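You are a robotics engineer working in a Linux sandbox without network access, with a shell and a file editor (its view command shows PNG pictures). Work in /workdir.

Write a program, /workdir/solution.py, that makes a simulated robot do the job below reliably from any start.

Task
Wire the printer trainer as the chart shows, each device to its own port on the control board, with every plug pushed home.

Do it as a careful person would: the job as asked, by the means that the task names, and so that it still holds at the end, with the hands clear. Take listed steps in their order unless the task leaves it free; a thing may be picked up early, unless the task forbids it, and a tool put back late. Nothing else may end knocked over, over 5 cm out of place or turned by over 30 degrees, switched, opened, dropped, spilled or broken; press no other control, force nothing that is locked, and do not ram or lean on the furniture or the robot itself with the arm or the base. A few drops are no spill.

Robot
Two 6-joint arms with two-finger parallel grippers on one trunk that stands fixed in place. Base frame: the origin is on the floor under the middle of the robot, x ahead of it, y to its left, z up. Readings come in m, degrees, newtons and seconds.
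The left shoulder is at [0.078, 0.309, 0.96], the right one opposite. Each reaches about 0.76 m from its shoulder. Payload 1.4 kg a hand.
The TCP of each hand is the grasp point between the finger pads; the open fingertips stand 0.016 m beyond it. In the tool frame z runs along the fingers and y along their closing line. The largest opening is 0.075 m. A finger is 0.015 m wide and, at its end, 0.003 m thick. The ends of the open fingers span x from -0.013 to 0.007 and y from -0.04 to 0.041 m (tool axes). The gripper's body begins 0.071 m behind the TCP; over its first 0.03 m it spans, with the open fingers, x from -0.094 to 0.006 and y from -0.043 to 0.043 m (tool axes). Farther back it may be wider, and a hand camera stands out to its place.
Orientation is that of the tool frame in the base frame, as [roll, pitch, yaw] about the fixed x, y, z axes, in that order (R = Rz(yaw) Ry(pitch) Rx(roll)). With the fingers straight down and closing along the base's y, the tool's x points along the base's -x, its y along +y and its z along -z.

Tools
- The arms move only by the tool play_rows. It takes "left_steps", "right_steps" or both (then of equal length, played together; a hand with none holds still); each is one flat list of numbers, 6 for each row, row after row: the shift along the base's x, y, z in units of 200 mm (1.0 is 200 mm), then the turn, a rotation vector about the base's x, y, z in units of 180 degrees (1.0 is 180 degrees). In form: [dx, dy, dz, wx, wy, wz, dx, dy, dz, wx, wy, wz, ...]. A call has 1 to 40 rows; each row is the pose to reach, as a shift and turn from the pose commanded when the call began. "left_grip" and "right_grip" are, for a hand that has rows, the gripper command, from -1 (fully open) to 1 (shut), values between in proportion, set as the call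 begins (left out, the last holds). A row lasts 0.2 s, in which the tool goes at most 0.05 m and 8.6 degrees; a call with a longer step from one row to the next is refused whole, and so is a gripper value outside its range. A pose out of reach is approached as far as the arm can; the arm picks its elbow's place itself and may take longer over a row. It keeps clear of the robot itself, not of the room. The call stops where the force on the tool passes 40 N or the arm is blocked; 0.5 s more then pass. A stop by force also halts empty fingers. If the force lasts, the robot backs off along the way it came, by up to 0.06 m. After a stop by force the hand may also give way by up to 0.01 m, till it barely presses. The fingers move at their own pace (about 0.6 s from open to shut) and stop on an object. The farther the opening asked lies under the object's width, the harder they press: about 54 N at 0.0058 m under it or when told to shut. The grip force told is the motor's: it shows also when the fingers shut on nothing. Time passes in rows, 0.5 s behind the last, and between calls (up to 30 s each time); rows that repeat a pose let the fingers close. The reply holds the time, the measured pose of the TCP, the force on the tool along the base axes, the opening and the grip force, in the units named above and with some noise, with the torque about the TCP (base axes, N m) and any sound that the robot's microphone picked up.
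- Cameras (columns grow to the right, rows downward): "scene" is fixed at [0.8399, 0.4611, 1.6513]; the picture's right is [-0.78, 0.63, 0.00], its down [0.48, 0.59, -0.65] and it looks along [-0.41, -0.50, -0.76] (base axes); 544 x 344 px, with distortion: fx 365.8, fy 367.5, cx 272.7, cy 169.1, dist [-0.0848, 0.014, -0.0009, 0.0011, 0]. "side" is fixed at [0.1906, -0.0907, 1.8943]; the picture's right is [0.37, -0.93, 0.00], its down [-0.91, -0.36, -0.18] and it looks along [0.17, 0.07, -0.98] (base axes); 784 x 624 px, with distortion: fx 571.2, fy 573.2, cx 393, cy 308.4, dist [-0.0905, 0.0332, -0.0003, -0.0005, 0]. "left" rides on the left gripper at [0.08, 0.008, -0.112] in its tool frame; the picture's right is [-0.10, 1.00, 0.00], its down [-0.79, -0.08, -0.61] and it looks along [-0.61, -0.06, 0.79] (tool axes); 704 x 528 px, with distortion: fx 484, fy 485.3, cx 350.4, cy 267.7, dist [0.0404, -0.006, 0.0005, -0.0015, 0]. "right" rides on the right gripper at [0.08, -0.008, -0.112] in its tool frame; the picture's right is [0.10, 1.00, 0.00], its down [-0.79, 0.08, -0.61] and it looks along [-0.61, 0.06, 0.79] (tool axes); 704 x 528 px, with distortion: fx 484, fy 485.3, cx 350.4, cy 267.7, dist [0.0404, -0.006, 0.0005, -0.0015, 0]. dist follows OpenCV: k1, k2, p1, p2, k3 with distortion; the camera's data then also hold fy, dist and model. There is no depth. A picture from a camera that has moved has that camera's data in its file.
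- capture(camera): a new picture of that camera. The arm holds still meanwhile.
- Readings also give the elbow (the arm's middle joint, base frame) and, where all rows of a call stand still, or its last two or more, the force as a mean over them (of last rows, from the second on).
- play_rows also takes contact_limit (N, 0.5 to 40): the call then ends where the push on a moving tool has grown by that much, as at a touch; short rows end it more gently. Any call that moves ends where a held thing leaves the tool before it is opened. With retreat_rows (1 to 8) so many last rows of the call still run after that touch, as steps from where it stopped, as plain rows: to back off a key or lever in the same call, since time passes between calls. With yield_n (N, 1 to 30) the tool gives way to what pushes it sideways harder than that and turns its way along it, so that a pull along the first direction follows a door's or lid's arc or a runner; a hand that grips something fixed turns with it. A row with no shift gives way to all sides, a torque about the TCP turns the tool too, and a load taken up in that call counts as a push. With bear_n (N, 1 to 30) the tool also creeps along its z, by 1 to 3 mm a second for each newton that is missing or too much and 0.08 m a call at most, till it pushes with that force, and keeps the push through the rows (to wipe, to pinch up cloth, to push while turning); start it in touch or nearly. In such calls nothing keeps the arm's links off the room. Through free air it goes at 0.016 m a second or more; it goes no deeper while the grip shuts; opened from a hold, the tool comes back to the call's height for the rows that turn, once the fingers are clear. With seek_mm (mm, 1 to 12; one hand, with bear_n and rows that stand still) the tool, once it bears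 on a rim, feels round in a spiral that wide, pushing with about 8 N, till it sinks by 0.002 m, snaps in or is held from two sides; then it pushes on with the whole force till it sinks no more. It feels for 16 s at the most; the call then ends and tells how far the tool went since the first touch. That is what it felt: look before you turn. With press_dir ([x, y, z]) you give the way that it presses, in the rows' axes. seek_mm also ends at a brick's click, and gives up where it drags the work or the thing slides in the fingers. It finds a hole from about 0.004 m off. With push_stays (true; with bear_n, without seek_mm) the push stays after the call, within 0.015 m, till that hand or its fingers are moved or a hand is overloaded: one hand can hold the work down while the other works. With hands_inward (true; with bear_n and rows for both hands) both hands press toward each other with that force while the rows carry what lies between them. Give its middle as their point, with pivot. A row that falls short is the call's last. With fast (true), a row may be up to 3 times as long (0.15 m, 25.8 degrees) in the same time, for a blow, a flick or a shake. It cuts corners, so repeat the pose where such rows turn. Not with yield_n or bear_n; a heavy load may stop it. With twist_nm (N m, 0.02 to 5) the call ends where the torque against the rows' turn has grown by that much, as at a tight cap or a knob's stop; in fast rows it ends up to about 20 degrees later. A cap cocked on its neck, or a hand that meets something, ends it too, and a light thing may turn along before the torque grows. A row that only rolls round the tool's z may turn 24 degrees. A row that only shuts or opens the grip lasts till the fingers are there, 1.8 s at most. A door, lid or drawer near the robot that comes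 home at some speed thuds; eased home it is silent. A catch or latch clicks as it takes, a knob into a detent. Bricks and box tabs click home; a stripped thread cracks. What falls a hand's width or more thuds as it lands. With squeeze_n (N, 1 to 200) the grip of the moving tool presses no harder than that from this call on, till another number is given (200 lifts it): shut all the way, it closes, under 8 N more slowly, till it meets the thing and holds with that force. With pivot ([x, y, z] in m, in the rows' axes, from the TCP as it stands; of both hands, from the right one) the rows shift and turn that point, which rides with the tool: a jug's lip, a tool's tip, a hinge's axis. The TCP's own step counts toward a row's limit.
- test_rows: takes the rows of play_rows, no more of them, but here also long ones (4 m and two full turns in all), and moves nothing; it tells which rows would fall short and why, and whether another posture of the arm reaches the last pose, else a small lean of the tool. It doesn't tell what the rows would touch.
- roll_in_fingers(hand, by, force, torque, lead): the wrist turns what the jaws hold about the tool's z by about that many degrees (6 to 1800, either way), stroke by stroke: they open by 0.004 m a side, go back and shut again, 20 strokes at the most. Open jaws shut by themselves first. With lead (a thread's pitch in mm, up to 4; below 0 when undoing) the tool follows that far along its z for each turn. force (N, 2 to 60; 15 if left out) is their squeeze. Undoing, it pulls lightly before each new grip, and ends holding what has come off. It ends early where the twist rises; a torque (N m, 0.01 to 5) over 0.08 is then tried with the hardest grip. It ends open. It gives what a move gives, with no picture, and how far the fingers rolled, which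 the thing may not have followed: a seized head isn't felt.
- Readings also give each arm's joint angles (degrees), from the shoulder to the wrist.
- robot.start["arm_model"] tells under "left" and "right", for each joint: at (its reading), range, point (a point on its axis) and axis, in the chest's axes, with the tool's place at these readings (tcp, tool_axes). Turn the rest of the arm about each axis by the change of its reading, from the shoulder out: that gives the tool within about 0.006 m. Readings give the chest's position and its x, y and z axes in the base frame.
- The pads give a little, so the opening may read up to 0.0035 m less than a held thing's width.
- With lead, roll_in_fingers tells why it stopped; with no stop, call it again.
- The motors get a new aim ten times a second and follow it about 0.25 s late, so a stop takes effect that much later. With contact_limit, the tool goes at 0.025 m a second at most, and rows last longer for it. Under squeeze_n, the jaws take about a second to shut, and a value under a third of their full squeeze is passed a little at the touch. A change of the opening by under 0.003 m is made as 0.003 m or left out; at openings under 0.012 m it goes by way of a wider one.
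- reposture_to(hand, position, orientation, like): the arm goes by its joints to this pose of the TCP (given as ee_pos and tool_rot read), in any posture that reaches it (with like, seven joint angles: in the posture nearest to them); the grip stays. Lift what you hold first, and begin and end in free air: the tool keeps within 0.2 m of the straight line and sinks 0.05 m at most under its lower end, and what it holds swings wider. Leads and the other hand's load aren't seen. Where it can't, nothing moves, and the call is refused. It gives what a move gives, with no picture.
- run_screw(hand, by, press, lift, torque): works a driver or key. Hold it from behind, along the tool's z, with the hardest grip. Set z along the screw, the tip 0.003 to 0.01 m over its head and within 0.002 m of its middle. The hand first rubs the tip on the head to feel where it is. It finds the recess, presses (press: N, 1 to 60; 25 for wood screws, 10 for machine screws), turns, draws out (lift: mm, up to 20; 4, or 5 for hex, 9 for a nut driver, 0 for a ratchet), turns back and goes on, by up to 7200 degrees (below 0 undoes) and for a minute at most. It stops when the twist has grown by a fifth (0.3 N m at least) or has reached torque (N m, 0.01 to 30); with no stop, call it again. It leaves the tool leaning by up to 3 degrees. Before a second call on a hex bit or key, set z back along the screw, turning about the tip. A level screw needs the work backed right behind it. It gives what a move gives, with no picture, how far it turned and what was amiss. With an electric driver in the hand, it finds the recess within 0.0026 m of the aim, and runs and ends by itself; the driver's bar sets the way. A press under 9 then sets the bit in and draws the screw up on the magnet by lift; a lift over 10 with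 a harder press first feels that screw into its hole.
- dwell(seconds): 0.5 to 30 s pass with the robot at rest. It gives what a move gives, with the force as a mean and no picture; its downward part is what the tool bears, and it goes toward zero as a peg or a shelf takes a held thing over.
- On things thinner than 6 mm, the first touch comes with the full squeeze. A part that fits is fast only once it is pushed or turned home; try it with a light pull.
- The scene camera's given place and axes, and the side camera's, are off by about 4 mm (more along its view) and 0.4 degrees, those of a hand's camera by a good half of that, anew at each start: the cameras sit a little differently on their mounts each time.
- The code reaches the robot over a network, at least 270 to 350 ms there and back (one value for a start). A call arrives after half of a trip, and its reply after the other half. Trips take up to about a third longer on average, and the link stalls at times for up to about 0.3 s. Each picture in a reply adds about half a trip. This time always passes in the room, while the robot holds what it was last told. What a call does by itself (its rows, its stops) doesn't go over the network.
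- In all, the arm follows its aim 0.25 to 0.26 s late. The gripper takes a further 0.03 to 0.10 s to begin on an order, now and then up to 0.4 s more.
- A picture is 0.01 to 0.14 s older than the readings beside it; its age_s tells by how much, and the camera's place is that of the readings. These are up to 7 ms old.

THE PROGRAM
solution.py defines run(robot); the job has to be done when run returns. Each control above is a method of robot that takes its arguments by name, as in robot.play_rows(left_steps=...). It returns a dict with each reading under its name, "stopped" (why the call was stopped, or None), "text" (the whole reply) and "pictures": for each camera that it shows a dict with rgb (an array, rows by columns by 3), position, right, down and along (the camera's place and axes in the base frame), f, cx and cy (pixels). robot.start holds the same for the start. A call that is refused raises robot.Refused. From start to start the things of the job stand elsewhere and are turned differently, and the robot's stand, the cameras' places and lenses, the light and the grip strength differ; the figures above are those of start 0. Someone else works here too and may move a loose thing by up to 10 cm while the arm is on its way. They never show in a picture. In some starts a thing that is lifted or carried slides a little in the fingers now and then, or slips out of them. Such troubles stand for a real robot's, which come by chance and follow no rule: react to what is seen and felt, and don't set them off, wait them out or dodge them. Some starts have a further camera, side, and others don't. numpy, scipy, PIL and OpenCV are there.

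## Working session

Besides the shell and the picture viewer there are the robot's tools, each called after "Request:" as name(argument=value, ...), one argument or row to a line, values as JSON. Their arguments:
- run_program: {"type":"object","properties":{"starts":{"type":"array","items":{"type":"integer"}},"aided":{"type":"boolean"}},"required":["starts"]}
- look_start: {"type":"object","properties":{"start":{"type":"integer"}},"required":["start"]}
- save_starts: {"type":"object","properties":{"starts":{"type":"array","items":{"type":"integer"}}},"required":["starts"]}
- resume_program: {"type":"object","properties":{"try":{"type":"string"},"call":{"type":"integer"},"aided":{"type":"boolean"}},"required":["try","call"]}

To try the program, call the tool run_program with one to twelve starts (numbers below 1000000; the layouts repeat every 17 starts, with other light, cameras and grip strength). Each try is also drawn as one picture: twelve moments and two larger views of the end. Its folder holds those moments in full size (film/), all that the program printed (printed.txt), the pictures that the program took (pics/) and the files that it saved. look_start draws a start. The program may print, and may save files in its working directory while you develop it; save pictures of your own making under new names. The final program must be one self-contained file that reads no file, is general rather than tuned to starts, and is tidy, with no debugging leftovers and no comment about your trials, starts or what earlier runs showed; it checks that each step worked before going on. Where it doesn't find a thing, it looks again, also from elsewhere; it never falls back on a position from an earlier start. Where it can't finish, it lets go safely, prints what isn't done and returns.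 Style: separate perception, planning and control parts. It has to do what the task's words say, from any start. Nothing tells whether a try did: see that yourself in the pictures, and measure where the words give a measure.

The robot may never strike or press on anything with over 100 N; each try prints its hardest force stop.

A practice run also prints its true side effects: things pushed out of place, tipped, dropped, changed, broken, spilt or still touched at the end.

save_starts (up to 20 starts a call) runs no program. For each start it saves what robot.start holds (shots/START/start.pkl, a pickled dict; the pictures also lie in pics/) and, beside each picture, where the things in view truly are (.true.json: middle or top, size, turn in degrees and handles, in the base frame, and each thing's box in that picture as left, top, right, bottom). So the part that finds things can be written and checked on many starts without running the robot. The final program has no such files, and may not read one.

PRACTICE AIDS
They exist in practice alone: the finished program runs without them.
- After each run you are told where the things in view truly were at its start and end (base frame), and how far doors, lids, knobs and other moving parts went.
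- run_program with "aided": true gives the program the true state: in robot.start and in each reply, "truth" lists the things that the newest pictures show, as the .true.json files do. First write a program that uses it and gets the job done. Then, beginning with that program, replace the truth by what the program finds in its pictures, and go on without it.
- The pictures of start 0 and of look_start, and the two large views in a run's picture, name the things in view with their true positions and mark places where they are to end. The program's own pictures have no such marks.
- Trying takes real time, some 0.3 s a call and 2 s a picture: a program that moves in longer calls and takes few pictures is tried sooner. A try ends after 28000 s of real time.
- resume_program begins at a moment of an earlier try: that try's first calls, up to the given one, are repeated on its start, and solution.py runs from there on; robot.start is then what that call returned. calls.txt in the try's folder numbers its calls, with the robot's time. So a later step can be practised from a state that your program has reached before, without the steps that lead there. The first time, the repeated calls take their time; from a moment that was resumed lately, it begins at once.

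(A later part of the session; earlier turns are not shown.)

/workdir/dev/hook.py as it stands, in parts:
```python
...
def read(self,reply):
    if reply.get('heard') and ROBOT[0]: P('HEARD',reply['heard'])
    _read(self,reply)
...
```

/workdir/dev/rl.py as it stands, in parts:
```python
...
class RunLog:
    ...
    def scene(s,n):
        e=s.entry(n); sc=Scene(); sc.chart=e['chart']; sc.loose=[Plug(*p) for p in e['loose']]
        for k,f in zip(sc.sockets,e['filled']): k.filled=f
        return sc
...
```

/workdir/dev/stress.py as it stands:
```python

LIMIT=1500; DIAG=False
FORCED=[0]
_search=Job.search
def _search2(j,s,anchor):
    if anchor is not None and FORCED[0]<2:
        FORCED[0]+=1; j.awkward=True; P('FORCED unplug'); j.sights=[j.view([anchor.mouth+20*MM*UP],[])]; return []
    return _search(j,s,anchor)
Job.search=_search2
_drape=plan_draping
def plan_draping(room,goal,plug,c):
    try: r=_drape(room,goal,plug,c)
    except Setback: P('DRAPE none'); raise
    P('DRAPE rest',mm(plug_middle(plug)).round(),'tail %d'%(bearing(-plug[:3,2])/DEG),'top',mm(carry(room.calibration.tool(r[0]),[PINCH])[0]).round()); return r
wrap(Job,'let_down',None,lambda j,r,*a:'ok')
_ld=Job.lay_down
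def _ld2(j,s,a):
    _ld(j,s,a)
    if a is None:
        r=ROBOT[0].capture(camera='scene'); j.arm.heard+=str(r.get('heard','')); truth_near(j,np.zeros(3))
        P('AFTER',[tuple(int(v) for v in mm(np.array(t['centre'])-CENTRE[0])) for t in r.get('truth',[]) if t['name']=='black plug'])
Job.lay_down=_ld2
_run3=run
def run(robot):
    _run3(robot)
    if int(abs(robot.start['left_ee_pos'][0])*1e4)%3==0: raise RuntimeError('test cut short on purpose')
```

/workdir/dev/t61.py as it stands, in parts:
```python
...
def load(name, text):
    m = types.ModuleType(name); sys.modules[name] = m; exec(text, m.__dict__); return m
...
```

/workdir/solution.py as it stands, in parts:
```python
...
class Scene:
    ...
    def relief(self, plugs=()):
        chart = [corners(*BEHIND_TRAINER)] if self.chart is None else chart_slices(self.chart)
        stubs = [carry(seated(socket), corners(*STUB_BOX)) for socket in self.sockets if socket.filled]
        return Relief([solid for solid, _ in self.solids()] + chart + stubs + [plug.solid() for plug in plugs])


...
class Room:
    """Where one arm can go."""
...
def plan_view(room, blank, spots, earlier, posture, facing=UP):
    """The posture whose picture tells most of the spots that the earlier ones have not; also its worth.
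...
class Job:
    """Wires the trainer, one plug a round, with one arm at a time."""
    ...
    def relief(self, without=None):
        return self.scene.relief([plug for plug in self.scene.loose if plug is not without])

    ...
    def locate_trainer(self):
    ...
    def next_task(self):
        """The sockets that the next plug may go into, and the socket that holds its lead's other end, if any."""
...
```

```bash
cd /workdir; grep -A8 BUG runs/042_start92/out.txt | tail -4 | cut -c1-160; awk '$1>=160' runs/042_start92/out.txt | grep -E "choose_move|approach|take ->|inspect|!!|lay_down ->|DRAPE|refind|swivel|pivot" | sed 's/  */ /g' | cut -c1-190 | head -90; sed -n '/^def plan_pivot/,/^def relaying/p;/^class Outlook/,/^def hand_turns/p;/^def plan_tipping/,/^class Wall/p' src/e_planning.py; sed -n '/^def plan_grasp/,/^def plan_unpl/p;/^def hand_turns/,/^def brush/p' src/e_planning.py
```

```text
    try: r=f(self,*a,**k)
           ~^^^^^^^^^^^^^
  File "solution.py", line 2715, in round
    plugs, pullable = ([], sockets[0]) if proud else (self.search(sockets[0], anchor), anchor)
 160 391.5 refind -> black [-170. 247. 7.] [-80. 2. 1.] q0.82/ [err [0.1 0.7 1.4] yaw -171.0 tilt 90] 
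 160 391.5 approach -> [100. 35. 0.] hold [-0.3 -0. 14.4] 53.1
 169 408.5 inspect -> hold [-0.2 0.1 14. ] 55.1 G q44.48 tip [-168.1 228.6 43.2] gap 16.0 [err [-0.2 0.4 -0.1] yaw -170.0 tilt 90]
 169 408.5 take -> gap 16.0
 169 408.5 pivot 
 173 416.6 inspect -> hold [-0.2 0.1 14. ] 55.2 G q47.52 tip [-118. 211.8 11.6] gap 16.0 [err [-0.1 0.5 0.9] yaw 165.0 tilt 42]
 179 431.1 swivel -> goal 21 hold [-5.8 0.1 17.2] 19.2
 182 434.1 inspect -> hold [-7.3 0.5 16.8] 15.3 q40.16 tip [-119.1 213.4 8.3] gap 16.0 [err [-0.5 1.7 0.1] yaw 166.0 tilt 9]
 188 444.9 inspect -> hold [-6.5 0.2 15.9] 13.3 G q40.90 tip [-161. 216. -0.1] gap 16.0 [err [-0.5 0.7 0.9] yaw 165.0 tilt 9]
 192 459.6 !! insert a pose is out of reach
 192 459.6 DRAPE rest [-52. 180. 29.] tail 59 top [ 16. 301. 328.]
 203 490.2 lay_down -> black [-58. 183. 27.] [-121. 51. -2.] q0.00/ [err [-13.3 -3.7 2.8] yaw -138.0 tilt 65] 
 209 499.5 choose_move -> left [-44. 187. 24.] cost 6.7 [58. 35. 0.] hold [ 0.3 0. 12.9] 30.1 side open 41 
 212 508.3 refind -> black [-45. 187. 24.] [-146. 23. 87.] q0.81/ [err [0.3 0.4 0.3] yaw -138.0 tilt 65] 
 215 512.2 refind -> black [-42. 185. 24.] [-146. 23. 87.] q0.56/ [err [0.7 1.3 3.3] yaw -142.0 tilt 85] 
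 215 512.2 approach -> [58. 35. 0.] hold [ 0.3 0. 12.9] 30.1 side
 222 525.7 inspect -> hold [ 9.4 0.4 13.3] 57.6 side q42.31 tip [-57.6 163.7 59. ] gap 10.8 [err [-0.1 0.9 5. ] yaw 108.0 tilt 91]
 222 525.7 take -> gap 10.8
 222 525.7 pivot 
 228 536.9 !! gauge the plug is too deep in the fingers
 228 536.9 DRAPE rest [-112. 180. 23.] tail 39 top [-18. 282. 328.]
 238 561.9 lay_down -> black [-104. 180. 27.] [-139. 8. 92.] q0.00/ [err [-5. -9.5 2.8] yaw -16.0 tilt 106] 
 244 573.7 choose_move -> left [-99. 190. 24.] cost 8.7 [17. 5. 0.] hold [2.4 0. 8.1] 102.2 side open 41 
 247 582.0 refind -> black [-99. 190. 24.] [-163. -17. 81.] q0.79/ [err [0.4 0.4 0. ] yaw -16.0 tilt 106] 
 250 585.9 refind -> black [-99. 190. 24.] [-163. -17. 81.] q0.76/ [err [0.2 0.2 0. ] yaw -16.0 tilt 106] 
 250 585.9 approach -> [17. 5. 0.] hold [2.4 0. 8.1] 102.2 side
 256 597.5 inspect -> hold [-0. 0.2 6.9] 99.8 side G q46.71 tip [-117.3 187.1 59.7] gap 11.2 [err [ 1.3 1.2 -1.2] yaw 18.0 tilt 106]
 256 597.5 take -> gap 11.2
 256 597.5 pivot 
 256 597.5 !! pivot there is no wall to tip the plug against
 256 597.5 DRAPE rest [-32. 180. 23.] tail 59 top [ 31. 302. 327.]
 266 625.4 lay_down -> black [-30. 181. 24.] [-120. -0. 90.] q0.00/ [err [-3.9 0.4 2.3] yaw -30.0 tilt 90] 
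 272 641.1 choose_move -> left [-26. 182. 22.] cost 8.3 [-119. -5. 0.] hold [-6.5 0. 9.4] -84.8 side open 41 
 275 648.8 refind -> black [-26. 182. 22.] [-119. 0. 73.] q0.78/ [err [-0.2 0.8 -0.3] yaw -30.0 tilt 90] 
 278 652.6 refind -> black [-26. 182. 22.] [-119. 0. 73.] q0.79/ [err [-0.3 0.7 -0.3] yaw -30.0 tilt 90] 
 278 652.6 approach -> [-119. -5. 0.] hold [-6.5 0. 9.4] -84.8 side
 284 666.2 take -> gap 11.2
 284 666.2 DRAPE rest [-72. 180. 22.] tail 59 top [ -3. 301. 329.]
 294 691.5 lay_down -> black [-73. 180. 20.] [-120. -0. 90.] q0.00/ [err [-4.2 -0.8 -2.1] yaw -31.0 tilt 90] 
 300 705.0 choose_move -> left [-69. 182. 22.] cost 9.2 [59. -5. 0.] hold [2.5 0. 8.8] 93.0 side open 41 
 303 713.8 refind -> black [-69. 181. 22.] [-121. 2. 65.] q0.77/ [err [-0.2 0.3 0.2] yaw -31.0 tilt 90] 
 306 717.7 refind -> black [-69. 182. 22.] [-121. 2. 65.] q0.70/ [err [-0.1 0.7 0.2] yaw -31.0 tilt 90] 
 306 717.7 approach -> [59. -5. 0.] hold [2.5 0. 8.8] 93.0 side
 312 729.4 inspect -> hold [0.3 0.1 7.6] 91.7 side G q47.28 tip [-75.7 167.4 56.4] gap 11.2 [err [ 0.5 1.8 -0.6] yaw -128.0 tilt 87]
 312 729.4 take -> gap 11.2
 312 729.4 pivot 
 312 729.4 !! pivot there is no wall to tip the plug against
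 312 729.4 DRAPE rest [-112. 180. 22.] tail 59 top [-88. 320. 329.]
 322 755.5 lay_down -> black [-110. 178. 21.] [-120. 0. 90.] q0.00/ [err [-3.1 1.2 -1.4] yaw -26.0 tilt 90] 
 328 768.9 choose_move -> left [-106. 177. 22.] cost 8.4 [-115. -5. -15.] hold [-6.2 0. 12.9] -83.2 side open 33 
 331 780.7 refind -> black [-107. 177. 22.] [-115. 2. 71.] q0.65/ [err [ 0.3 -0.1 -0.2] yaw -26.0 tilt 90] 
 334 784.4 refind -> black [-107. 177. 22.] [-115. 2. 71.] q0.68/ [err [ 0.2 -0.3 -0.2] yaw -26.0 tilt 90] 
 334 784.4 approach -> [-115. -5. -15.] hold [-6.2 0. 12.9] -83.2 side
 340 797.3 take -> gap 11.2
 340 797.3 DRAPE rest [-72. 240. 10.] tail 59 top [ 36. 331. 328.]
 350 822.9 lay_down -> black [-69. 239. 11.] [-120. -0. 91.] q0.00/ [err [-3.9 -0.6 0.9] yaw -41.0 tilt 90] 
 356 838.0 choose_move -> left [-65. 240. 10.] cost 9.3 [49. -5. 15.] hold [ 2.8 -0. 11.8] 96.7 side open 33 
 359 849.8 refind -> black [-65. 241. 10.] [-131. -2. 59.] q0.82/ [err [-0.2 1.4 0.1] yaw -41.0 tilt 90] 
 362 853.8 refind -> black [-65. 241. 10.] [-131. -2. 59.] q0.80/ [err [-0.1 1.4 0.1] yaw -41.0 tilt 90] 
 362 853.8 approach -> [49. -5. 15.] hold [ 2.8 -0. 11.8] 96.7 side
 369 867.0 inspect -> hold [ 2.8 0.2 12.4] 94.6 side G q46.88 tip [-78.4 229.7 41.9] gap 10.8 [err [0.5 1.2 0. ] yaw -43.0 tilt 90]
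 369 867.0 take -> gap 10.8
 369 867.0 pivot 
 369 867.0 !! pivot there is no wall to tip the plug against
 369 867.0 DRAPE rest [-12. 240. 10.] tail 59 top [ 11. 380. 328.]
 379 894.2 lay_down -> black [-16. 240. 7.] [-120. -0. 90.] q0.00/ [err [-2.7 3.5 -2.8] yaw -29.0 tilt 90] 
 385 908.2 choose_move -> left [-12. 237. 10.] cost 9.7 [-119. -5. 0.] hold [-6.5 -0. 9.3] -86.1 side open 41 
 388 915.7 refind -> black [-12. 237. 10.] [-119. -1. 61.] q0.87/ [err [ 0.5 0.2 -0.1] yaw -29.0 tilt 90] 
 391 919.4 refind -> black [-13. 237. 10.] [-119. -1. 61.] q0.80/ [err [ 0.4 0.3 -0.1] yaw -29.0 tilt 90] 
 391 919.4 approach -> [-119. -5. 0.] hold [-6.5 -0. 9.3] -86.1 side
 398 934.7 take -> gap 11.2
 398 934.7 DRAPE rest [-52. 280. 10.] tail 59 top [ 17. 401. 329.]
 408 960.8 lay_down -> black [-54. 282. 9.] [-120. 0. 90.] q0.00/ [err [-5.7 -1.1 -0.8] yaw -32.0 tilt 90] 
 414 974.9 choose_move -> left [-48. 283. 10.] cost 9.7 [59. -5. 15.] hold [ 2.8 -0. 11.9] 95.5 side open 33 
 418 989.2 refind -> black [-48. 285. 10.] [-121. -1. 63.] q0.72/ [err [-0.2 2.1 -0. ] yaw -32.0 tilt 90] 
 421 993.1 refind -> black [-49. 285. 10.] [-121. -1. 63.] q0.80/ [err [-0.8 1.7 -0. ] yaw -32.0 tilt 90] 
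 421 993.1 approach -> [59. -5. 15.] hold [ 2.8 -0. 11.9] 95.5 side
 427 1004.7 inspect -> hold [ 1.2 0.2 11.3] 94.0 side G q44.46 tip [-56.3 271. 47. ] gap 10.8 [err [-0.8 2.3 0.3] yaw -34.0 tilt 89]
 427 1004.7 take -> gap 10.8
 427 1004.7 pivot 
 427 1004.7 !! pivot there is no wall to tip the plug against
 427 1004.7 DRAPE rest [-32. 240. 10.] tail 19 top [101. 273. 327.]
 437 1034.3 lay_down -> black [-34. 244. 9.] [-160. -0. 90.] q0.00/ [err [-1.4 3.5 -1.2] yaw -76.0 tilt 90] 
 443 1048.9 choose_move -> left [-32. 241. 10.] cost 9.3 [-11. 5. -30.] hold [ 1.8 0. 15.7] 73.7 open 33 
 446 1060.7 refind -> black [-32. 241. 10.] [-167. -1. 57.] q1.12/ [err [0.7 0.3 0.2] yaw -76.0 tilt 90] 
 449 1064.7 refind -> black [-32. 241. 10.] [-167. -1. 57.] q1.07/ [err [0.2 0.3 0.2] yaw -77.0 tilt 90] 
 449 1064.7 approach -> [-11. 5. -30.] hold [ 1.8 0. 15.7] 73.7
 456 1077.5 inspect -> hold [ 4.3 -1.7 18.1] 70.8 q40.34 tip [-59.4 233.4 34. ] gap 16.4 [err [ 0.3 -0.2 1.3] yaw -97.0 tilt 81]
 456 1077.5 take -> gap 16.4
 456 1077.5 pivot 
def plan_tipping(room, hold, sockets, start):
    """To which angle a held plug had best be tipped: (cost of seating it then, socket, angle)."""
    plans = [plan_seat(room, hold.turned(angle), sockets, start) for angle in SEATING_ANGLES]
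    costs = np.array([plan[0] for plan in plans]) + SEATING_COSTS
    best = costs.argmin()
    return costs[best] + np.minimum(costs[:3] - min(costs[best], 99), 1.5).mean(), plans[best][1].socket, SEATING_ANGLES[best]


# ---------------------------------------------------------------------------------------- pivots

@dataclass
class Wall:
def plan_pivot(room, hold, angle, start, socket, anchor, crowding, bias):
    """The best spot for tipping a held plug to an angle on its way to a socket: (cost, wall)."""
    ways, lip = level(WALLS.heading), hold.lip(hold.angle)
    first, last = (shifted(WALLS.against(hold, stage), ways * back) for stage, back in ((hold.angle, 7 * MM), (angle, 1 * MM)))
    lever = (first[:, :3, :3] @ (SWIVEL - lip))[:, 2]
    costs = room.strain(first) + room.strain(last) + bias(first) + 20 * (1 - (ways * WALLS.normal).sum(1))
    costs += 8 * norm(WALLS.spot - start, axis=1) + 2 * norm(WALLS.spot - socket.mouth, axis=1)
    costs += ramp(lever, 15 * MM, 0) * np.interp(WALLS.slide, [2 * MM, 4 * MM], [5, 2]) + 1.5 * (WALLS.slide < 2.2 * MM)
    costs += tether(first @ hold.frame(), anchor) + 2.5 * (hold.sideways and hold.colour == 'black') * (WALLS.slide < 3 * MM)
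    usable = np.flatnonzero(np.isfinite(costs))
    walls, first, last = WALLS[usable], first[usable], last[usable]
    run_up = walls.spot[:, None] + grid(np.arange(6, 40, 6), [-8, 0, 8], [-2]) * MM @ np.swapaxes(about(2, walls.heading), 1, 2)
    hand = np.minimum(*(room.clearance(tools, hold.width()) for tools in (first, last)))
    plug = room.relief.clearance(carry(first, Plug(hold.colour, hold.frame()).solid())).min(1)
    free = np.min([hand, plug + 3 * MM, room.relief.clearance(run_up[:, 3:9]).min(1)], 0)
    costs[usable] += np.where(free > 0, 2 * ramp(free, 4 * MM, 0) + 3 * crowding(run_up).mean(1), np.inf)
    return costs.min(), WALLS[costs.argmin()]


# ---------------------------------------------------------------------------------------- grasps

def relaying_cost(plug, sockets):
class Outlook:
    """What it will cost one arm to get a plug into one of the sockets, by how it has taken hold of it."""
    ANGLES = np.array([15, 23, 31]) * DEG

    def __init__(self, room, plug, sockets, anchor):
        start = plug.middle()
        self.relaying = relaying_cost(plug, sockets)
        self.direct, self.pivoted = {}, {}
        for sideways in (False, True):
            seats = [plan_seat(room, pinched(plug.colour, angle, sideways, plug.bend), sockets, start) for angle in self.ANGLES]
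            self.direct[sideways] = np.array([seat[0] for seat in seats]) + [0.8, 0.5, 0.8]
            hold = pinched(plug.colour, 75 * DEG, sideways, plug.bend)
            cost, socket, angle = plan_tipping(room, hold, sockets, start)
            more, _ = plan_pivot(room, hold, angle, start, socket, anchor, lambda points: 0 * points[..., 0], lambda tools: 0)
            self.pivoted[sideways] = cost + 0.3 + 0.7 * more

    def cost(self, angle, sideways):
        nearest = abs(angle[:, None] - self.ANGLES).argmin(1)
        direct = np.where(sideways, self.direct[True][nearest], self.direct[False][nearest])
        pivoted = np.where(sideways, self.pivoted[True], self.pivoted[False]) + 2.5 * ramp(angle, 78 * DEG, 100 * DEG)
        costs = np.select([angle < 12 * DEG, angle < 33 * DEG, angle < 100 * DEG], [np.inf, direct, pivoted], np.inf)
        return np.minimum(costs, self.relaying + ramp(abs(abs(angle) - 75 * DEG), 15 * DEG, 75 * DEG))


def hand_turns(frame):
def hand_turns(frame):
    """Ways of holding the hand over a long thing with this pose; also their leans and rolls."""
    flat = frame[:3, 2] if abs(frame[2, 2]) < 0.85 else frame[:3, 0]
    lattice = grid(bearing(flat) + np.arange(0, 360, 12) * DEG, np.arange(-35, 36, 10) * DEG, np.arange(-30, 31, 15) * DEG)
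    return hand_turn(*lattice.T), lattice[:, 1], lattice[:, 2]


def brushing(tools, gap, course):
def plan_grasp(room, plug, course, outlook, crowding, bias, cable=None):
    """The best grasp of a plug by its body, or by the stretch of its cable with the given pose; else None.

    bias(tools) adds costs of the caller's own.
    """
    frame = plug.frame if cable is None else cable
    turns, leans, rolls = hand_turns(frame)
    axes = np.swapaxes(turns, 1, 2) @ frame[:3, :3]
    skew, faces = np.arcsin(np.minimum(abs(axes[:, 1, 2]), 1)), abs(axes[:, 1, :2])
    angle, sideways = np.arctan2(axes[:, 0, 2], axes[:, 2, 2]), faces[:, 0] > faces[:, 1]
    # A plug that is twisted till the fingers meet it across its diagonal jams there.
    diagonal = np.arctan2(PLUG_THICKNESS, plug_width(plug.colour))
    twist = np.arctan2(faces.min(1), faces.max(1)) / np.where(sideways, np.pi / 2 - diagonal, diagonal) * (cable is None)
    if cable is None:
        middle, width, depth = plug.middle(), plug_width(plug.colour), 7.5 * MM
        tools = pose(middle, turns) @ pose(-PINCH - 4.5 * MM * about(1, angle)[..., 2])
        costs = outlook.cost(angle, sideways) + 0.5 * sideways
    else:
        width, depth = 2 * CABLE_RADIUS, 6.5 * MM
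        tools = pose(cable[:3, 3], turns) @ pose([2 * MM, 0, -6 * MM])
        costs = outlook.relaying + 1.5 + 30 * norm(cable[:3, 3] - plug.middle()) + ramp(abs(abs(angle) - 80 * DEG), 0, 60 * DEG)
    costs = costs + (skew / (20 * DEG)) ** 2 + (twist / 0.5) ** 2 + abs(rolls) + 0.3 * abs(leans - 15 * DEG)
    usable = np.flatnonzero((skew < 27 * DEG) & (twist < 0.75))
    costs[usable] += room.strain(tools[usable])
    usable = usable[np.isfinite(costs[usable])]
    grasps = []
    spans = abs(axes[usable, 1]) @ [PLUG_THICKNESS, width, BODY_LENGTH / 2] if cable is None else width
    for opening in width + np.array([24, 16, 9]) * MM if len(usable) else ():
        extra = 2 * ramp((opening - spans) / 2, 10 * MM, 1 * MM) ** 2
        lift = np.maximum(1 * MM - np.minimum(*(room.clearance(tools[usable], gap) for gap in (opening, width + 3 * MM))), 0)
        lifted = shifted(tools[usable], lift[:, None] * UP)
        total = (costs[usable] + extra + np.where(lift < depth, 1.5 * ramp(lift, depth - 4 * MM, depth), np.inf)
                 + room.strain(shifted(lifted, [0, 0, 0.035])) + bias(lifted)
                 + 4 * crowding(carry(lifted, finger_sweep(opening, width))).mean(1) + 2.5 * brushing(lifted, opening, course))
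        best, index = total.argmin(), usable[total.argmin()]
        hold = replace(pinched(plug.colour, angle[index], bool(sideways[index]), plug.bend),
                       middle=carry(inv(lifted[best]), [plug.middle()])[0] * [1, 0, 1])
        grasps.append(Grasp(lifted[best], hold, opening, total[best], cable is not None))
    return min((grasp for grasp in grasps if np.isfinite(grasp.cost)), key=lambda grasp: grasp.cost, default=None)


def plan_unplugging(room, socket, crowding, bias):
```

```bash
cd /workdir; mkdir -p data/src_042 && cp src/*.py data/src_042/; sed -i 's/LIMIT=1500/LIMIT=960/; s/j.view(\[anchor.mouth+20\*MM\*UP\],\[\])/j.view(np.array([anchor.mouth+20*MM*UP]),[])/; s/%3==0/%2==0/' dev/stress.py; grep -n "LIMIT\|j.view" dev/stress.py; cat src/*.py dev/dbg.py dev/hook.py dev/stress.py > solution.py; python - <<'E'
import pickle, sys, types, numpy as np
m = types.ModuleType('n'); sys.modules['n'] = m; exec('\n'.join(open(f'src/{f}').read() for f in sorted(__import__('os').listdir('src')) if f.endswith('.py')), m.__dict__)
class R: Refused = Exception
R.start = pickle.load(open('shots/0/start.pkl', 'rb'))
j = m.Job(R); j.locate_trainer(); a = j.arms[0]
print(m.plan_view(m.Room(a.calibration, j.relief()), a.blank, np.array([j.scene.sockets[0].mouth + 0.02 * m.UP]), [], a.q)[1])
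print([s.name for s in j.next_task()[0]]); j.unfound['black'] = 5; print([s.name for s in j.next_task()[0]])
E
(sleep 1680; cat src/*.py > solution.py) >/dev/null 2>&1 &
```

```text
2:LIMIT=960; DIAG=False
7:        FORCED[0]+=1; j.awkward=True; P('FORCED unplug'); j.sights=[j.view(np.array([anchor.mouth+20*MM*UP]),[])]; return []
1.1882867184635502
['port X', 'port Y', 'port Z', 'port E']
['port STOP']
```

Request:
run_program(
  starts=[100,101,102,103,104,105,106,107,108,109],
  aided=true,
)

```text
start 100: the program crashed; ended at 858 s after 358 calls; force stops 0; side effects: lead z is still touched; picture: runs/043_start100/film.png
truly, at the start (base frame, m): black lead middle [0.328, 0.194, 0.743]; black plug middle [0.294, 0.099, 0.746], turned 171.0 degrees; black plug middle [0.332, 0.098, 0.746], turned 173.0 degrees; black lead middle [0.28, -0.498, 0.743]; black plug middle [0.287, -0.399, 0.746], turned -16.0 degrees; black plug middle [0.325, -0.41, 0.746], turned -16.0 degrees; black lead middle [0.394, 0.258, 0.743]; black plug middle [0.393, 0.163, 0.746], turned -169.0 degrees; black plug middle [0.414, 0.162, 0.746], turned -176.0 degrees; black lead middle [0.457, -0.468, 0.743]; black plug middle [0.425, -0.374, 0.746], turned 7.0 degrees; black plug middle [0.465, -0.369, 0.746], turned 7.0 degrees; yellow lead middle [0.489, 0.182, 0.743]; yellow plug middle [0.474, 0.087, 0.746], turned -175.0 degrees; yellow plug middle [0.513, 0.084, 0.746], turned -177.0 degrees; blue lead middle [0.532, -0.479, 0.743]
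truly, at the end (base frame, m): black lead middle [0.484, -0.029, 0.838]; black plug middle [0.483, -0.085, 0.778], turned 0.0 degrees; black plug middle [0.404, -0.02, 0.784], turned 180.0 degrees; black lead middle [0.28, -0.498, 0.743]; black plug middle [0.287, -0.399, 0.746], turned -16.0 degrees; black plug middle [0.325, -0.41, 0.746], turned -16.0 degrees; black lead middle [0.453, 0.133, 0.775]; black plug middle [0.555, 0.093, 0.75], turned -116.0 degrees; black plug middle [0.387, 0.043, 0.801], turned 125.0 degrees; black lead middle [0.457, -0.468, 0.743]; black plug middle [0.425, -0.374, 0.746], turned 7.0 degrees; black plug middle [0.465, -0.369, 0.746], turned 7.0 degrees; yellow lead middle [0.489, 0.182, 0.743]; yellow plug middle [0.474, 0.086, 0.746], turned -175.0 degrees; yellow plug middle [0.513, 0.084, 0.746], turned -177.0 degrees; blue lead middle [0.532, -0.479, 0.743]
Traceback (most recent call last):
  File "solution.py", line 2987, in run
    if int(abs(robot.start['left_ee_pos'][0])*1e4)%2==0: raise RuntimeError('test cut short on purpose')
                                                         ^^^^^^^^^^^^^^^^^^^^^^^^^^^^^^^^^^^^^^^^^^^^^^^
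RuntimeError: test cut short on purpose

start 101: the program crashed; ended at 829 s after 354 calls; force stops 0; side effects: lead z a is still touched; lead z is still touched; picture: runs/043_start101/film.png
truly, at the start (base frame, m): black lead middle [0.419, 0.299, 0.743]; black plug middle [0.35, 0.231, 0.746], turned 148.0 degrees; black plug middle [0.385, 0.205, 0.746], turned 151.0 degrees; black lead middle [0.374, -0.419, 0.743]; black plug middle [0.388, -0.321, 0.746], turned -20.0 degrees; black plug middle [0.426, -0.334, 0.746], turned -20.0 degrees; black lead middle [0.342, 0.244, 0.743]; black plug middle [0.32, 0.148, 0.746], turned 179.0 degrees; black plug middle [0.36, 0.147, 0.746], turned 178.0 degrees; black lead middle [0.499, -0.451, 0.743]; black plug middle [0.485, -0.353, 0.746], turned -3.0 degrees; black plug middle [0.525, -0.355, 0.746], turned -3.0 degrees; yellow lead middle [0.48, 0.298, 0.744]; yellow plug middle [0.467, 0.201, 0.746], turned -176.0 degrees; yellow plug middle [0.496, 0.201, 0.746], turned -180.0 degrees; blue lead middle [0.619, -0.462, 0.743]
truly, at the end (base frame, m): black lead middle [0.388, 0.168, 0.755]; black plug middle [0.482, 0.224, 0.752], turned 130.0 degrees; black plug middle [0.414, 0.091, 0.76], turned -81.0 degrees; black lead middle [0.374, -0.419, 0.743]; black plug middle [0.426, -0.334, 0.746], turned -20.0 degrees; black lead middle [0.524, 0.058, 0.831]; black plug middle [0.515, 0.161, 0.866], turned 22.0 degrees; black plug middle [0.454, 0.03, 0.784], turned 2.0 degrees; black lead middle [0.499, -0.451, 0.743]; black plug middle [0.485, -0.353, 0.746], turned -3.0 degrees; black plug middle [0.525, -0.355, 0.746], turned -3.0 degrees; yellow lead middle [0.479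, 0.297, 0.743]; yellow plug middle [0.47, 0.199, 0.746], turned -174.0 degrees; yellow plug middle [0.497, 0.201, 0.746], turned 180.0 degrees; blue lead middle [0.619, -0.462, 0.743]; blue plug middle [0.62, -0.363, 0.746], turned -13.0 degrees
Traceback (most recent call last):
  File "solution.py", line 2987, in run
    if int(abs(robot.start['left_ee_pos'][0])*1e4)%2==0: raise RuntimeError('test cut short on purpose')
                                                         ^^^^^^^^^^^^^^^^^^^^^^^^^^^^^^^^^^^^^^^^^^^^^^^
RuntimeError: test cut short on purpose

start 102: the program ran to its end; ended at 874 s after 348 calls; force stops 0; side effects: lead x a is still touched; picture: runs/043_start102/film.png
truly, at the start (base frame, m): black lead middle [0.337, 0.077, 0.743]; black plug middle [0.322, -0.02, 0.746], turned -177.0 degrees; black plug middle [0.362, -0.018, 0.746], turned -177.0 degrees; black lead middle [0.347, -0.504, 0.743]; black plug middle [0.368, -0.407, 0.746], turned -23.0 degrees; black plug middle [0.405, -0.423, 0.746], turned -23.0 degrees; black lead middle [0.469, 0.168, 0.743]; black plug middle [0.435, 0.076, 0.746], turned 171.0 degrees; black plug middle [0.474, 0.069, 0.746], turned 171.0 degrees; black lead middle [0.491, -0.567, 0.744]; black plug middle [0.472, -0.47, 0.746], turned 0.0 degrees; black plug middle [0.512, -0.47, 0.746], turned 0.0 degrees; yellow lead middle [0.568, 0.162, 0.743]; yellow plug middle [0.515, 0.079, 0.746], turned 159.0 degrees; yellow plug middle [0.552, 0.065, 0.746], turned 159.0 degrees; blue lead middle [0.535, -0.504, 0.743]
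truly, at the end (base frame, m): black lead middle [0.463, -0.143, 0.795]; black plug middle [0.457, -0.065, 0.797], turned 1.0 degrees; black plug middle [0.349, -0.183, 0.752], turned 108.0 degrees; black lead middle [0.347, -0.504, 0.743]; black plug middle [0.368, -0.407, 0.746], turned -23.0 degrees; black plug middle [0.404, -0.423, 0.746], turned -23.0 degrees; black lead middle [0.435, -0.51, 0.759]; black plug middle [0.321, -0.585, 0.751], turned -47.0 degrees; black plug middle [0.422, -0.404, 0.756], turned -148.0 degrees; black lead middle [0.494, -0.569, 0.744]; black plug middle [0.473, -0.473, 0.746], turned 4.0 degrees; black plug middle [0.512, -0.47, 0.746], turned 0.0 degrees; yellow lead middle [0.568, 0.162, 0.743]; yellow plug middle [0.514, 0.079, 0.746], turned 159.0 degrees; yellow plug middle [0.552, 0.065, 0.746], turned 159.0 degrees; blue lead middle [0.535, -0.504, 0.743]

start 103: the program ran to its end; ended at 830 s after 315 calls; force stops 1, the hardest at 40 N; side effects: lead x b is still touched; picture: runs/043_start103/film.png
truly, at the start (base frame, m): black lead middle [0.338, 0.299, 0.743]; black plug middle [0.32, 0.202, 0.746], turned -179.0 degrees; black plug middle [0.36, 0.203, 0.746], turned -179.0 degrees; black lead middle [0.392, -0.315, 0.744]; black plug middle [0.334, -0.232, 0.746], turned 25.0 degrees; black plug middle [0.371, -0.22, 0.746], turned 25.0 degrees; black lead middle [0.475, 0.341, 0.743]; black plug middle [0.439, 0.249, 0.746], turned 171.0 degrees; black plug middle [0.479, 0.243, 0.746], turned 171.0 degrees; black lead middle [0.461, -0.313, 0.744]; black plug middle [0.465, -0.214, 0.746], turned -13.0 degrees; black plug middle [0.504, -0.223, 0.746], turned -14.0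 degrees; yellow lead middle [0.545, 0.346, 0.743]; yellow plug middle [0.518, 0.251, 0.746], turned 176.0 degrees; yellow plug middle [0.558, 0.248, 0.746], turned 176.0 degrees; blue lead middle [0.543, -0.365, 0.743]
truly, at the end (base frame, m): black lead middle [0.478, 0.305, 0.771]; black plug middle [0.57, 0.365, 0.752], turned 139.0 degrees; black plug middle [0.472, 0.192, 0.796], turned -2.0 degrees; black lead middle [0.392, -0.315, 0.744]; black plug middle [0.334, -0.232, 0.746], turned 25.0 degrees; black plug middle [0.371, -0.22, 0.746], turned 25.0 degrees; black lead middle [0.449, 0.307, 0.799]; black plug middle [0.471, 0.381, 0.748], turned 134.0 degrees; black plug middle [0.463, 0.227, 0.746], turned 148.0 degrees; black lead middle [0.461, -0.313, 0.744]; black plug middle [0.465, -0.214, 0.746], turned -13.0 degrees; black plug middle [0.504, -0.223, 0.746], turned -14.0 degrees; yellow lead middle [0.515, 0.331, 0.744]; yellow plug middle [0.491, 0.237, 0.747], turned -22.0 degrees; yellow plug middle [0.571, 0.255, 0.747], turned 39.0 degrees; blue lead middle [0.543, -0.365, 0.743]

start 104: the program ran to its end; ended at 851 s after 346 calls; force stops 0; side effects: lead z b is still touched; picture: runs/043_start104/film.png
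truly, at the start (base frame, m): black lead middle [0.286, 0.133, 0.743]; black plug middle [0.261, 0.038, 0.746], turned 178.0 degrees; black plug middle [0.301, 0.036, 0.746], turned 178.0 degrees; black lead middle [0.303, -0.628, 0.744]; black plug middle [0.293, -0.53, 0.746], turned -7.0 degrees; black plug middle [0.333, -0.533, 0.746], turned -7.0 degrees; black lead middle [0.387, 0.15, 0.744]; black plug middle [0.346, 0.06, 0.746], turned 166.0 degrees; black plug middle [0.382, 0.051, 0.746], turned 168.0 degrees; black lead middle [0.292, -0.573, 0.743]; black plug middle [0.274, -0.476, 0.746], turned -1.0 degrees; black plug middle [0.313, -0.477, 0.746], turned -1.0 degrees; yellow lead middle [0.433, 0.14, 0.744]; yellow plug middle [0.43, 0.04, 0.746], turned -172.0 degrees; yellow plug middle [0.469, 0.049, 0.746], turned -171.0 degrees; blue lead middle [0.463, -0.626, 0.743]
truly, at the end (base frame, m): black lead middle [0.384, -0.19, 0.809]; black plug middle [0.433, -0.185, 0.778], turned 1.0 degrees; black plug middle [0.354, -0.12, 0.784], turned 179.0 degrees; black lead middle [0.303, -0.628, 0.744]; black plug middle [0.293, -0.53, 0.746], turned -7.0 degrees; black plug middle [0.333, -0.533, 0.746], turned -7.0 degrees; black lead middle [0.294, 0.058, 0.753]; black plug middle [0.308, -0.023, 0.746], turned -147.0 degrees; black plug middle [0.294, -0.042, 0.784], turned 179.0 degrees; black lead middle [0.292, -0.573, 0.743]; black plug middle [0.274, -0.476, 0.746], turned -1.0 degrees; black plug middle [0.313, -0.477, 0.746], turned -1.0 degrees; yellow lead middle [0.371, 0.082, 0.757]; yellow plug middle [0.449, 0.027, 0.748], turned -35.0 degrees; yellow plug middle [0.464, 0.054, 0.746], turned -86.0 degrees; blue lead middle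 [0.463, -0.626, 0.743]

start 105: the program ran to its end; ended at 824 s after 341 calls; force stops 0; side effects: lead x b is still touched; lead x is still touched; picture: runs/043_start105/film.png
truly, at the start (base frame, m): black lead middle [0.325, 0.096, 0.745]; black plug middle [0.244, 0.041, 0.746], turned 139.0 degrees; black plug middle [0.274, 0.01, 0.746], turned 140.0 degrees; black lead middle [0.381, -0.656, 0.743]; black plug middle [0.356, -0.561, 0.746], turned 3.0 degrees; black plug middle [0.392, -0.558, 0.746], turned 5.0 degrees; black lead middle [0.352, 0.151, 0.744]; black plug middle [0.347, 0.054, 0.746], turned -169.0 degrees; black plug middle [0.389, 0.058, 0.747], turned -168.0 degrees; black lead middle [0.317, -0.562, 0.743]; black plug middle [0.323, -0.463, 0.746], turned -15.0 degrees; black plug middle [0.362, -0.474, 0.746], turned -15.0 degrees; yellow lead middle [0.431, 0.086, 0.743]; yellow plug middle [0.423, -0.013, 0.746], turned -173.0 degrees; yellow plug middle [0.463, -0.007, 0.746], turned -173.0 degrees; blue lead middle [0.51, -0.604, 0.743]
truly, at the end (base frame, m): black lead middle [0.514, -0.054, 0.771]; black plug middle [0.407, 0.006, 0.751], turned 63.0 degrees; black plug middle [0.484, -0.144, 0.8], turned 90.0 degrees; black lead middle [0.381, -0.656, 0.743]; black plug middle [0.356, -0.561, 0.746], turned 3.0 degrees; black plug middle [0.392, -0.558, 0.746], turned 5.0 degrees; black lead middle [0.301, -0.006, 0.754]; black plug middle [0.382, -0.086, 0.765], turned -133.0 degrees; black plug middle [0.36, 0.102, 0.746], turned -43.0 degrees; black lead middle [0.317, -0.562, 0.743]; black plug middle [0.323, -0.463, 0.746], turned -15.0 degrees; black plug middle [0.362,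 -0.474, 0.746], turned -15.0 degrees; yellow lead middle [0.432, 0.086, 0.743]; yellow plug middle [0.424, -0.012, 0.746], turned -173.0 degrees; yellow plug middle [0.463, -0.008, 0.746], turned -174.0 degrees; blue lead middle [0.51, -0.604, 0.743]

start 106: the program ran to its end; ended at 848 s after 355 calls; force stops 0; side effects: none; picture: runs/043_start106/film.png
truly, at the start (base frame, m): black lead middle [0.287, 0.069, 0.743]; black plug middle [0.297, -0.029, 0.746], turned -162.0 degrees; black plug middle [0.336, -0.016, 0.746], turned -162.0 degrees; black lead middle [0.404, -0.57, 0.743]; black plug middle [0.345, -0.491, 0.746], turned 25.0 degrees; black plug middle [0.381, -0.474, 0.746], turned 25.0 degrees; black lead middle [0.36, 0.148, 0.743]; black plug middle [0.367, 0.05, 0.746], turned -164.0 degrees; black plug middle [0.406, 0.06, 0.746], turned -164.0 degrees; black lead middle [0.472, -0.567, 0.743]; black plug middle [0.435, -0.475, 0.746], turned 10.0 degrees; black plug middle [0.474, -0.468, 0.746], turned 10.0 degrees; yellow lead middle [0.454, 0.145, 0.743]; yellow plug middle [0.471, 0.048, 0.746], turned -158.0 degrees; yellow plug middle [0.508, 0.063, 0.746], turned -158.0 degrees; blue lead middle [0.557, -0.557, 0.743]
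truly, at the end (base frame, m): black lead middle [0.359, -0.138, 0.776]; black plug middle [0.274, -0.096, 0.749], turned 87.0 degrees; black plug middle [0.314, -0.115, 0.75], turned -21.0 degrees; black lead middle [0.404, -0.57, 0.743]; black plug middle [0.345, -0.491, 0.746], turned 25.0 degrees; black plug middle [0.381, -0.474, 0.746], turned 25.0 degrees; black lead middle [0.471, -0.12, 0.846]; black plug middle [0.483, -0.185, 0.778], turned -180.0 degrees; black plug middle [0.404, -0.12, 0.784], turned 179.0 degrees; black lead middle [0.472, -0.567, 0.743]; black plug middle [0.435, -0.475, 0.746], turned 10.0 degrees; black plug middle [0.474, -0.468, 0.746], turned 10.0 degrees; yellow lead middle [0.454, 0.145, 0.743]; yellow plug middle [0.471, 0.048, 0.746], turned -158.0 degrees; yellow plug middle [0.508, 0.063, 0.746], turned -158.0 degrees; blue lead middle [0.557, -0.557, 0.743]

start 107: the program ran to its end; ended at 868 s after 347 calls; force stops 0; side effects: none; picture: runs/043_start107/film.png
truly, at the start (base frame, m): black lead middle [0.362, 0.26, 0.743]; black plug middle [0.347, 0.162, 0.746], turned -176.0 degrees; black plug middle [0.387, 0.165, 0.746], turned -176.0 degrees; black lead middle [0.418, -0.485, 0.744]; black plug middle [0.371, -0.398, 0.746], turned 19.0 degrees; black plug middle [0.404, -0.386, 0.746], turned 15.0 degrees; black lead middle [0.393, 0.183, 0.744]; black plug middle [0.394, 0.085, 0.746], turned -167.0 degrees; black plug middle [0.433, 0.092, 0.746], turned -167.0 degrees; black lead middle [0.467, -0.477, 0.744]; black plug middle [0.472, -0.375, 0.746], turned -10.0 degrees; black plug middle [0.509, -0.391, 0.746], turned -10.0 degrees; yellow lead middle [0.488,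 0.172, 0.743]; yellow plug middle [0.516, 0.078, 0.746], turned -152.0 degrees; yellow plug middle [0.552, 0.097, 0.746], turned -152.0 degrees; blue lead middle [0.573, -0.483, 0.743]
truly, at the end (base frame, m): black lead middle [0.42, 0.164, 0.757]; black plug middle [0.461, 0.096, 0.748], turned -62.0 degrees; black plug middle [0.497, 0.235, 0.748], turned -80.0 degrees; black lead middle [0.418, -0.485, 0.744]; black plug middle [0.371, -0.398, 0.746], turned 19.0 degrees; black plug middle [0.404, -0.386, 0.746], turned 15.0 degrees; black lead middle [0.409, 0.099, 0.761]; black plug middle [0.442, 0.037, 0.761], turned -44.0 degrees; black plug middle [0.473, 0.185, 0.748], turned 179.0 degrees; black lead middle [0.467, -0.477, 0.744]; black plug middle [0.472, -0.375, 0.746], turned -10.0 degrees; black plug middle [0.509, -0.391, 0.746], turned -10.0 degrees; yellow lead middle [0.489, 0.171, 0.743]; yellow plug middle [0.526, 0.081, 0.746], turned -145.0 degrees; yellow plug middle [0.552, 0.097, 0.746], turned -152.0 degrees; blue lead middle [0.573, -0.483, 0.743]

start 108: the program crashed; ended at 749 s after 324 calls; force stops 0; side effects: lead z a is still touched; lead z is still touched; picture: runs/043_start108/film.png
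truly, at the start (base frame, m): black lead middle [0.24, 0.237, 0.743]; black plug middle [0.251, 0.139, 0.746], turned -162.0 degrees; black plug middle [0.289, 0.152, 0.746], turned -162.0 degrees; black lead middle [0.272, -0.455, 0.743]; black plug middle [0.28, -0.356, 0.746], turned -16.0 degrees; black plug middle [0.318, -0.367, 0.746], turned -16.0 degrees; black lead middle [0.401, 0.3, 0.743]; black plug middle [0.343, 0.224, 0.746], turned 156.0 degrees; black plug middle [0.375, 0.203, 0.746], turned 156.0 degrees; black lead middle [0.403, -0.466, 0.743]; black plug middle [0.363, -0.375, 0.746], turned 13.0 degrees; black plug middle [0.402, -0.367, 0.746], turned 13.0 degrees; yellow lead middle [0.441, 0.315, 0.745]; yellow plug middle [0.455, 0.217, 0.746], turned -164.0 degrees; yellow plug middle [0.471, 0.226, 0.746], turned -173.0 degrees; blue lead middle [0.558, -0.472, 0.743]
truly, at the end (base frame, m): black lead middle [0.398, 0.175, 0.744]; black plug middle [0.419, 0.111, 0.766], turned 32.0 degrees; black plug middle [0.494, 0.198, 0.747], turned 105.0 degrees; black lead middle [0.272, -0.455, 0.743]; black plug middle [0.28, -0.356, 0.746], turned -16.0 degrees; black plug middle [0.318, -0.367, 0.746], turned -16.0 degrees; black lead middle [0.335, 0.172, 0.758]; black plug middle [0.381, 0.126, 0.757], turned -89.0 degrees; black plug middle [0.44, 0.178, 0.75], turned 92.0 degrees; black lead middle [0.403, -0.466, 0.743]; black plug middle [0.363, -0.375, 0.746], turned 13.0 degrees; black plug middle [0.402, -0.367, 0.746], turned 13.0 degrees; yellow lead middle [0.439, 0.315, 0.743]; yellow plug middle [0.454, 0.217, 0.746], turned -161.0 degrees; yellow plug middle [0.471, 0.226, 0.746], turned -172.0 degrees; blue lead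 middle [0.558, -0.472, 0.743]
Traceback (most recent call last):
  File "solution.py", line 2987, in run
    if int(abs(robot.start['left_ee_pos'][0])*1e4)%2==0: raise RuntimeError('test cut short on purpose')
                                                         ^^^^^^^^^^^^^^^^^^^^^^^^^^^^^^^^^^^^^^^^^^^^^^^
RuntimeError: test cut short on purpose

start 109: the program crashed; ended at 903 s after 358 calls; force stops 1, the hardest at 40 N; side effects: lead y a is still touched; lead y is still touched; picture: runs/043_start109/film.png
truly, at the start (base frame, m): black lead middle [0.345, 0.255, 0.743]; black plug middle [0.34, 0.156, 0.746], turned -171.0 degrees; black plug middle [0.38, 0.162, 0.746], turned -171.0 degrees; black lead middle [0.415, -0.405, 0.743]; black plug middle [0.35, -0.33, 0.746], turned 29.0 degrees; black plug middle [0.385, -0.31, 0.746], turned 29.0 degrees; black lead middle [0.423, 0.307, 0.743]; black plug middle [0.424, 0.205, 0.746], turned -173.0 degrees; black plug middle [0.456, 0.219, 0.746], turned -172.0 degrees; black lead middle [0.501, -0.438, 0.744]; black plug middle [0.48, -0.336, 0.746], turned 2.0 degrees; black plug middle [0.523, -0.346, 0.746], turned 5.0 degrees; yellow lead middle [0.501, 0.289, 0.743]; yellow plug middle [0.509, 0.193, 0.746], turned -163.0 degrees; yellow plug middle [0.548, 0.201, 0.746], turned -163.0 degrees; blue lead middle [0.553, -0.465, 0.744]
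truly, at the end (base frame, m): black lead middle [0.523, 0.009, 0.86]; black plug middle [0.454, 0.03, 0.784], turned 0.0 degrees; black plug middle [0.533, -0.035, 0.778], turned 180.0 degrees; black lead middle [0.447, -0.384, 0.781]; black plug middle [0.423, -0.316, 0.766], turned 1.0 degrees; black plug middle [0.392, -0.306, 0.75], turned 43.0 degrees; black lead middle [0.564, -0.4, 0.758]; black plug middle [0.506, -0.348, 0.75], turned 75.0 degrees; black plug middle [0.501, -0.481, 0.748], turned 167.0 degrees; black lead middle [0.501, -0.439, 0.744]; black plug middle [0.481, -0.339, 0.746], turned 0.0 degrees; black plug middle [0.525, -0.346, 0.746], turned 3.0 degrees; yellow lead middle [0.501, 0.289, 0.743]; yellow plug middle [0.509, 0.193, 0.746], turned -163.0 degrees; yellow plug middle [0.548, 0.201, 0.746], turned -163.0 degrees; blue lead middle [0.557, -0.467, 0.744]
Traceback (most recent call last):
  File "solution.py", line 2987, in run
    if int(abs(robot.start['left_ee_pos'][0])*1e4)%2==0: raise RuntimeError('test cut short on purpose')
                                                         ^^^^^^^^^^^^^^^^^^^^^^^^^^^^^^^^^^^^^^^^^^^^^^^
RuntimeError: test cut short on purpose
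```

```bash
cd /workdir; cat src/*.py > solution.py; grep -c "BUG" runs/043_start*/out.txt | tr '\n' ' '; echo; echo forced $(cat runs/043_start*/out.txt | grep -c "FORCED unplug$") after $(cat runs/043_start*/out.txt | grep -c AFTER) none $(cat runs/043_start*/out.txt | grep -c "DRAPE none") thud $(cat runs/04[23]_start*/out.txt | grep -ci thud); python - <<'E'
import glob, re
for run in ('042', '043'):
    n = d = 0; low = []
    for f in sorted(glob.glob(f'runs/{run}_start*/out.txt')):
        last = False; seq = []
        for l in open(f):
            if 'DRAPE rest' in l: last = True
            if ' AFTER ' in l:
                n += 1; d += last; last = False
                P = eval(l.split('AFTER')[1]); low += [(f[-16:-8], p) for p in P if p[2] < 0 or p[0] < -215]
            if 'lay_down ->' in l: seq.append('S' if abs(abs(float(re.findall(r'\[([^\]]*)\]', l)[1].split()[2])) - 90) < 30 else 'f')
            if '!!' in l and run == '043': seq.append('<' + l.split('!!')[1].strip()[:34] + '>')
            if 'SEATED' in l: seq.append('+')
        if run == '043': print(f[-16:-8], ' '.join(seq))
    print(run, 'lay-downs', n, 'draped', d, 'at or over the edge', low)
E
```

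```text
runs/043_start100/out.txt:0 runs/043_start101/out.txt:0 runs/043_start102/out.txt:0 runs/043_start103/out.txt:0 runs/043_start104/out.txt:0 runs/043_start105/out.txt:0 runs/043_start106/out.txt:0 runs/043_start107/out.txt:0 runs/043_start108/out.txt:0 runs/043_start109/out.txt:0 
forced 20 after 32 none 0 thud 0
042 lay-downs 15 draped 15 at or over the edge []
start100 + f + f + +
start101 + f + f <pivot there is no wall to tip the > S + <pivot this hand cannot get the plu>
start102 <shove a pose is out of reach> f + f <approach the plug has turned away> + f +
start103 + f + f <jaws the left arm was stopped> f f f
start104 + f + f + + <pivot this hand cannot get the plu>
start105 + f <gauge there is no bare spot to gau> S + f S
start106 + f + f <shove a pose is out of reach> S + +
start107 + f + f S S <pivot there is no wall to tip the > S S
start108 + f + f
start109 + f <press the right arm was stopped> + f + + <take the fingers did not close on >
043 lay-downs 32 draped 32 at or over the edge []
```

View /workdir/runs/041_start89/film.png

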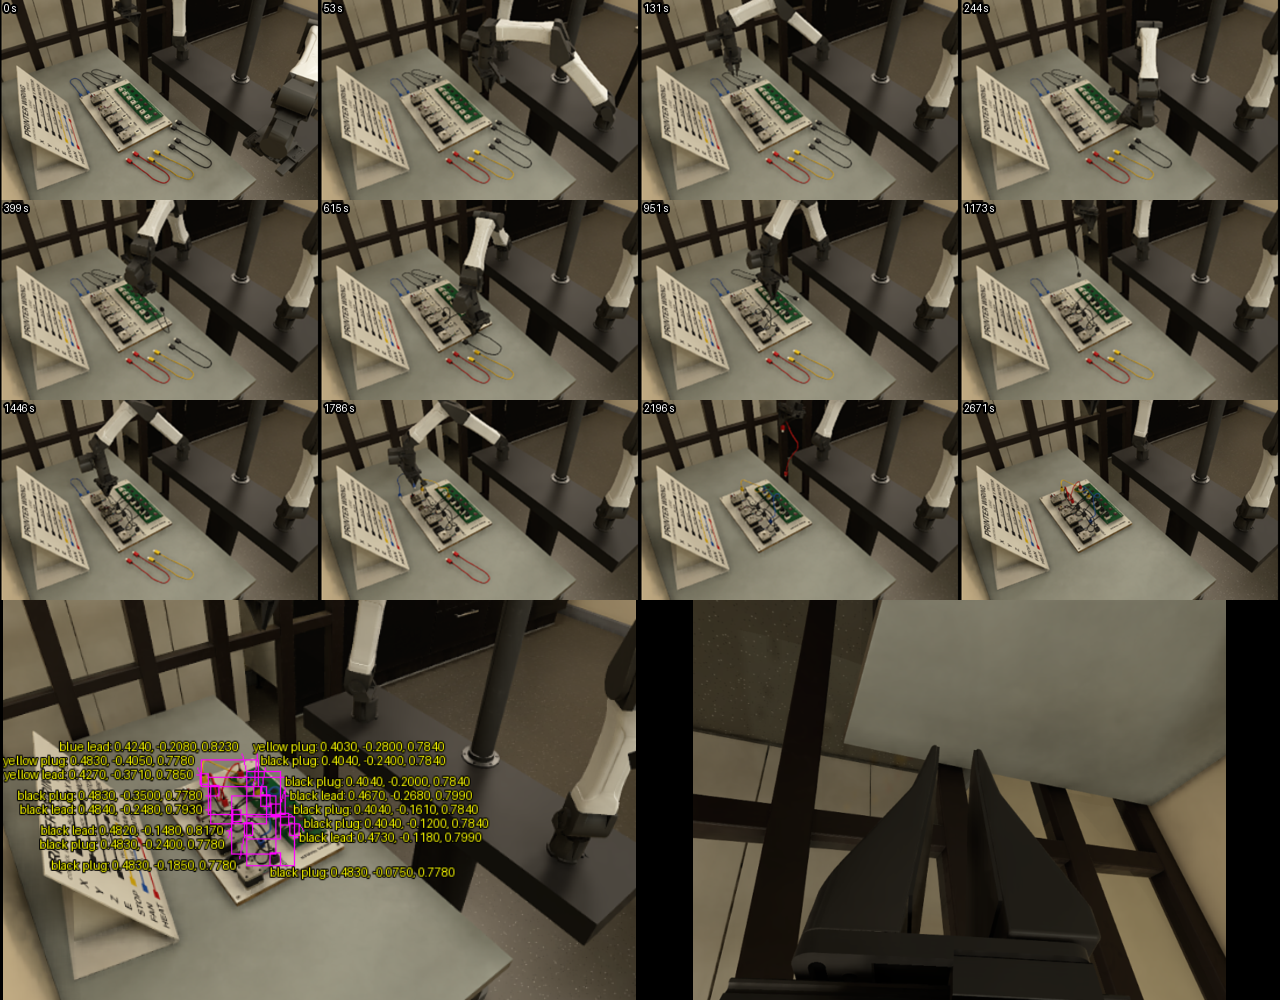

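```bash
cd /workdir; pkill -f "sleep 1680"; sleep 1; cat src/*.py > solution.py; cat src/*.py | cmp - solution.py && python -c "
import runpy; print('loads', callable(runpy.run_path('solution.py')['run']))"; grep -n -E "open\(|pickle|truth|LIMIT|FORCED|traceback" solution.py; diff data/solution_041.py solution.py | grep -c '^[<>]'; python - <<'E'
import cv2, glob, numpy as np
t = []
for s in (80, 81, 82, 83, 85, 86, 87, 89):
    im = cv2.resize(cv2.imread(sorted(glob.glob(f'runs/041_start{s}/film/*.png'))[-1]), (640, 400))
    cv2.putText(im, str(s), (5, 25), 0, 0.9, (0, 255, 255), 2); t.append(im)
t.append(0 * t[0])
cv2.imwrite('pics/ends41.png', np.vstack([np.hstack(t[i:i + 3]) for i in (0, 3, 6)]))
E
```

```text
loads True
68
```

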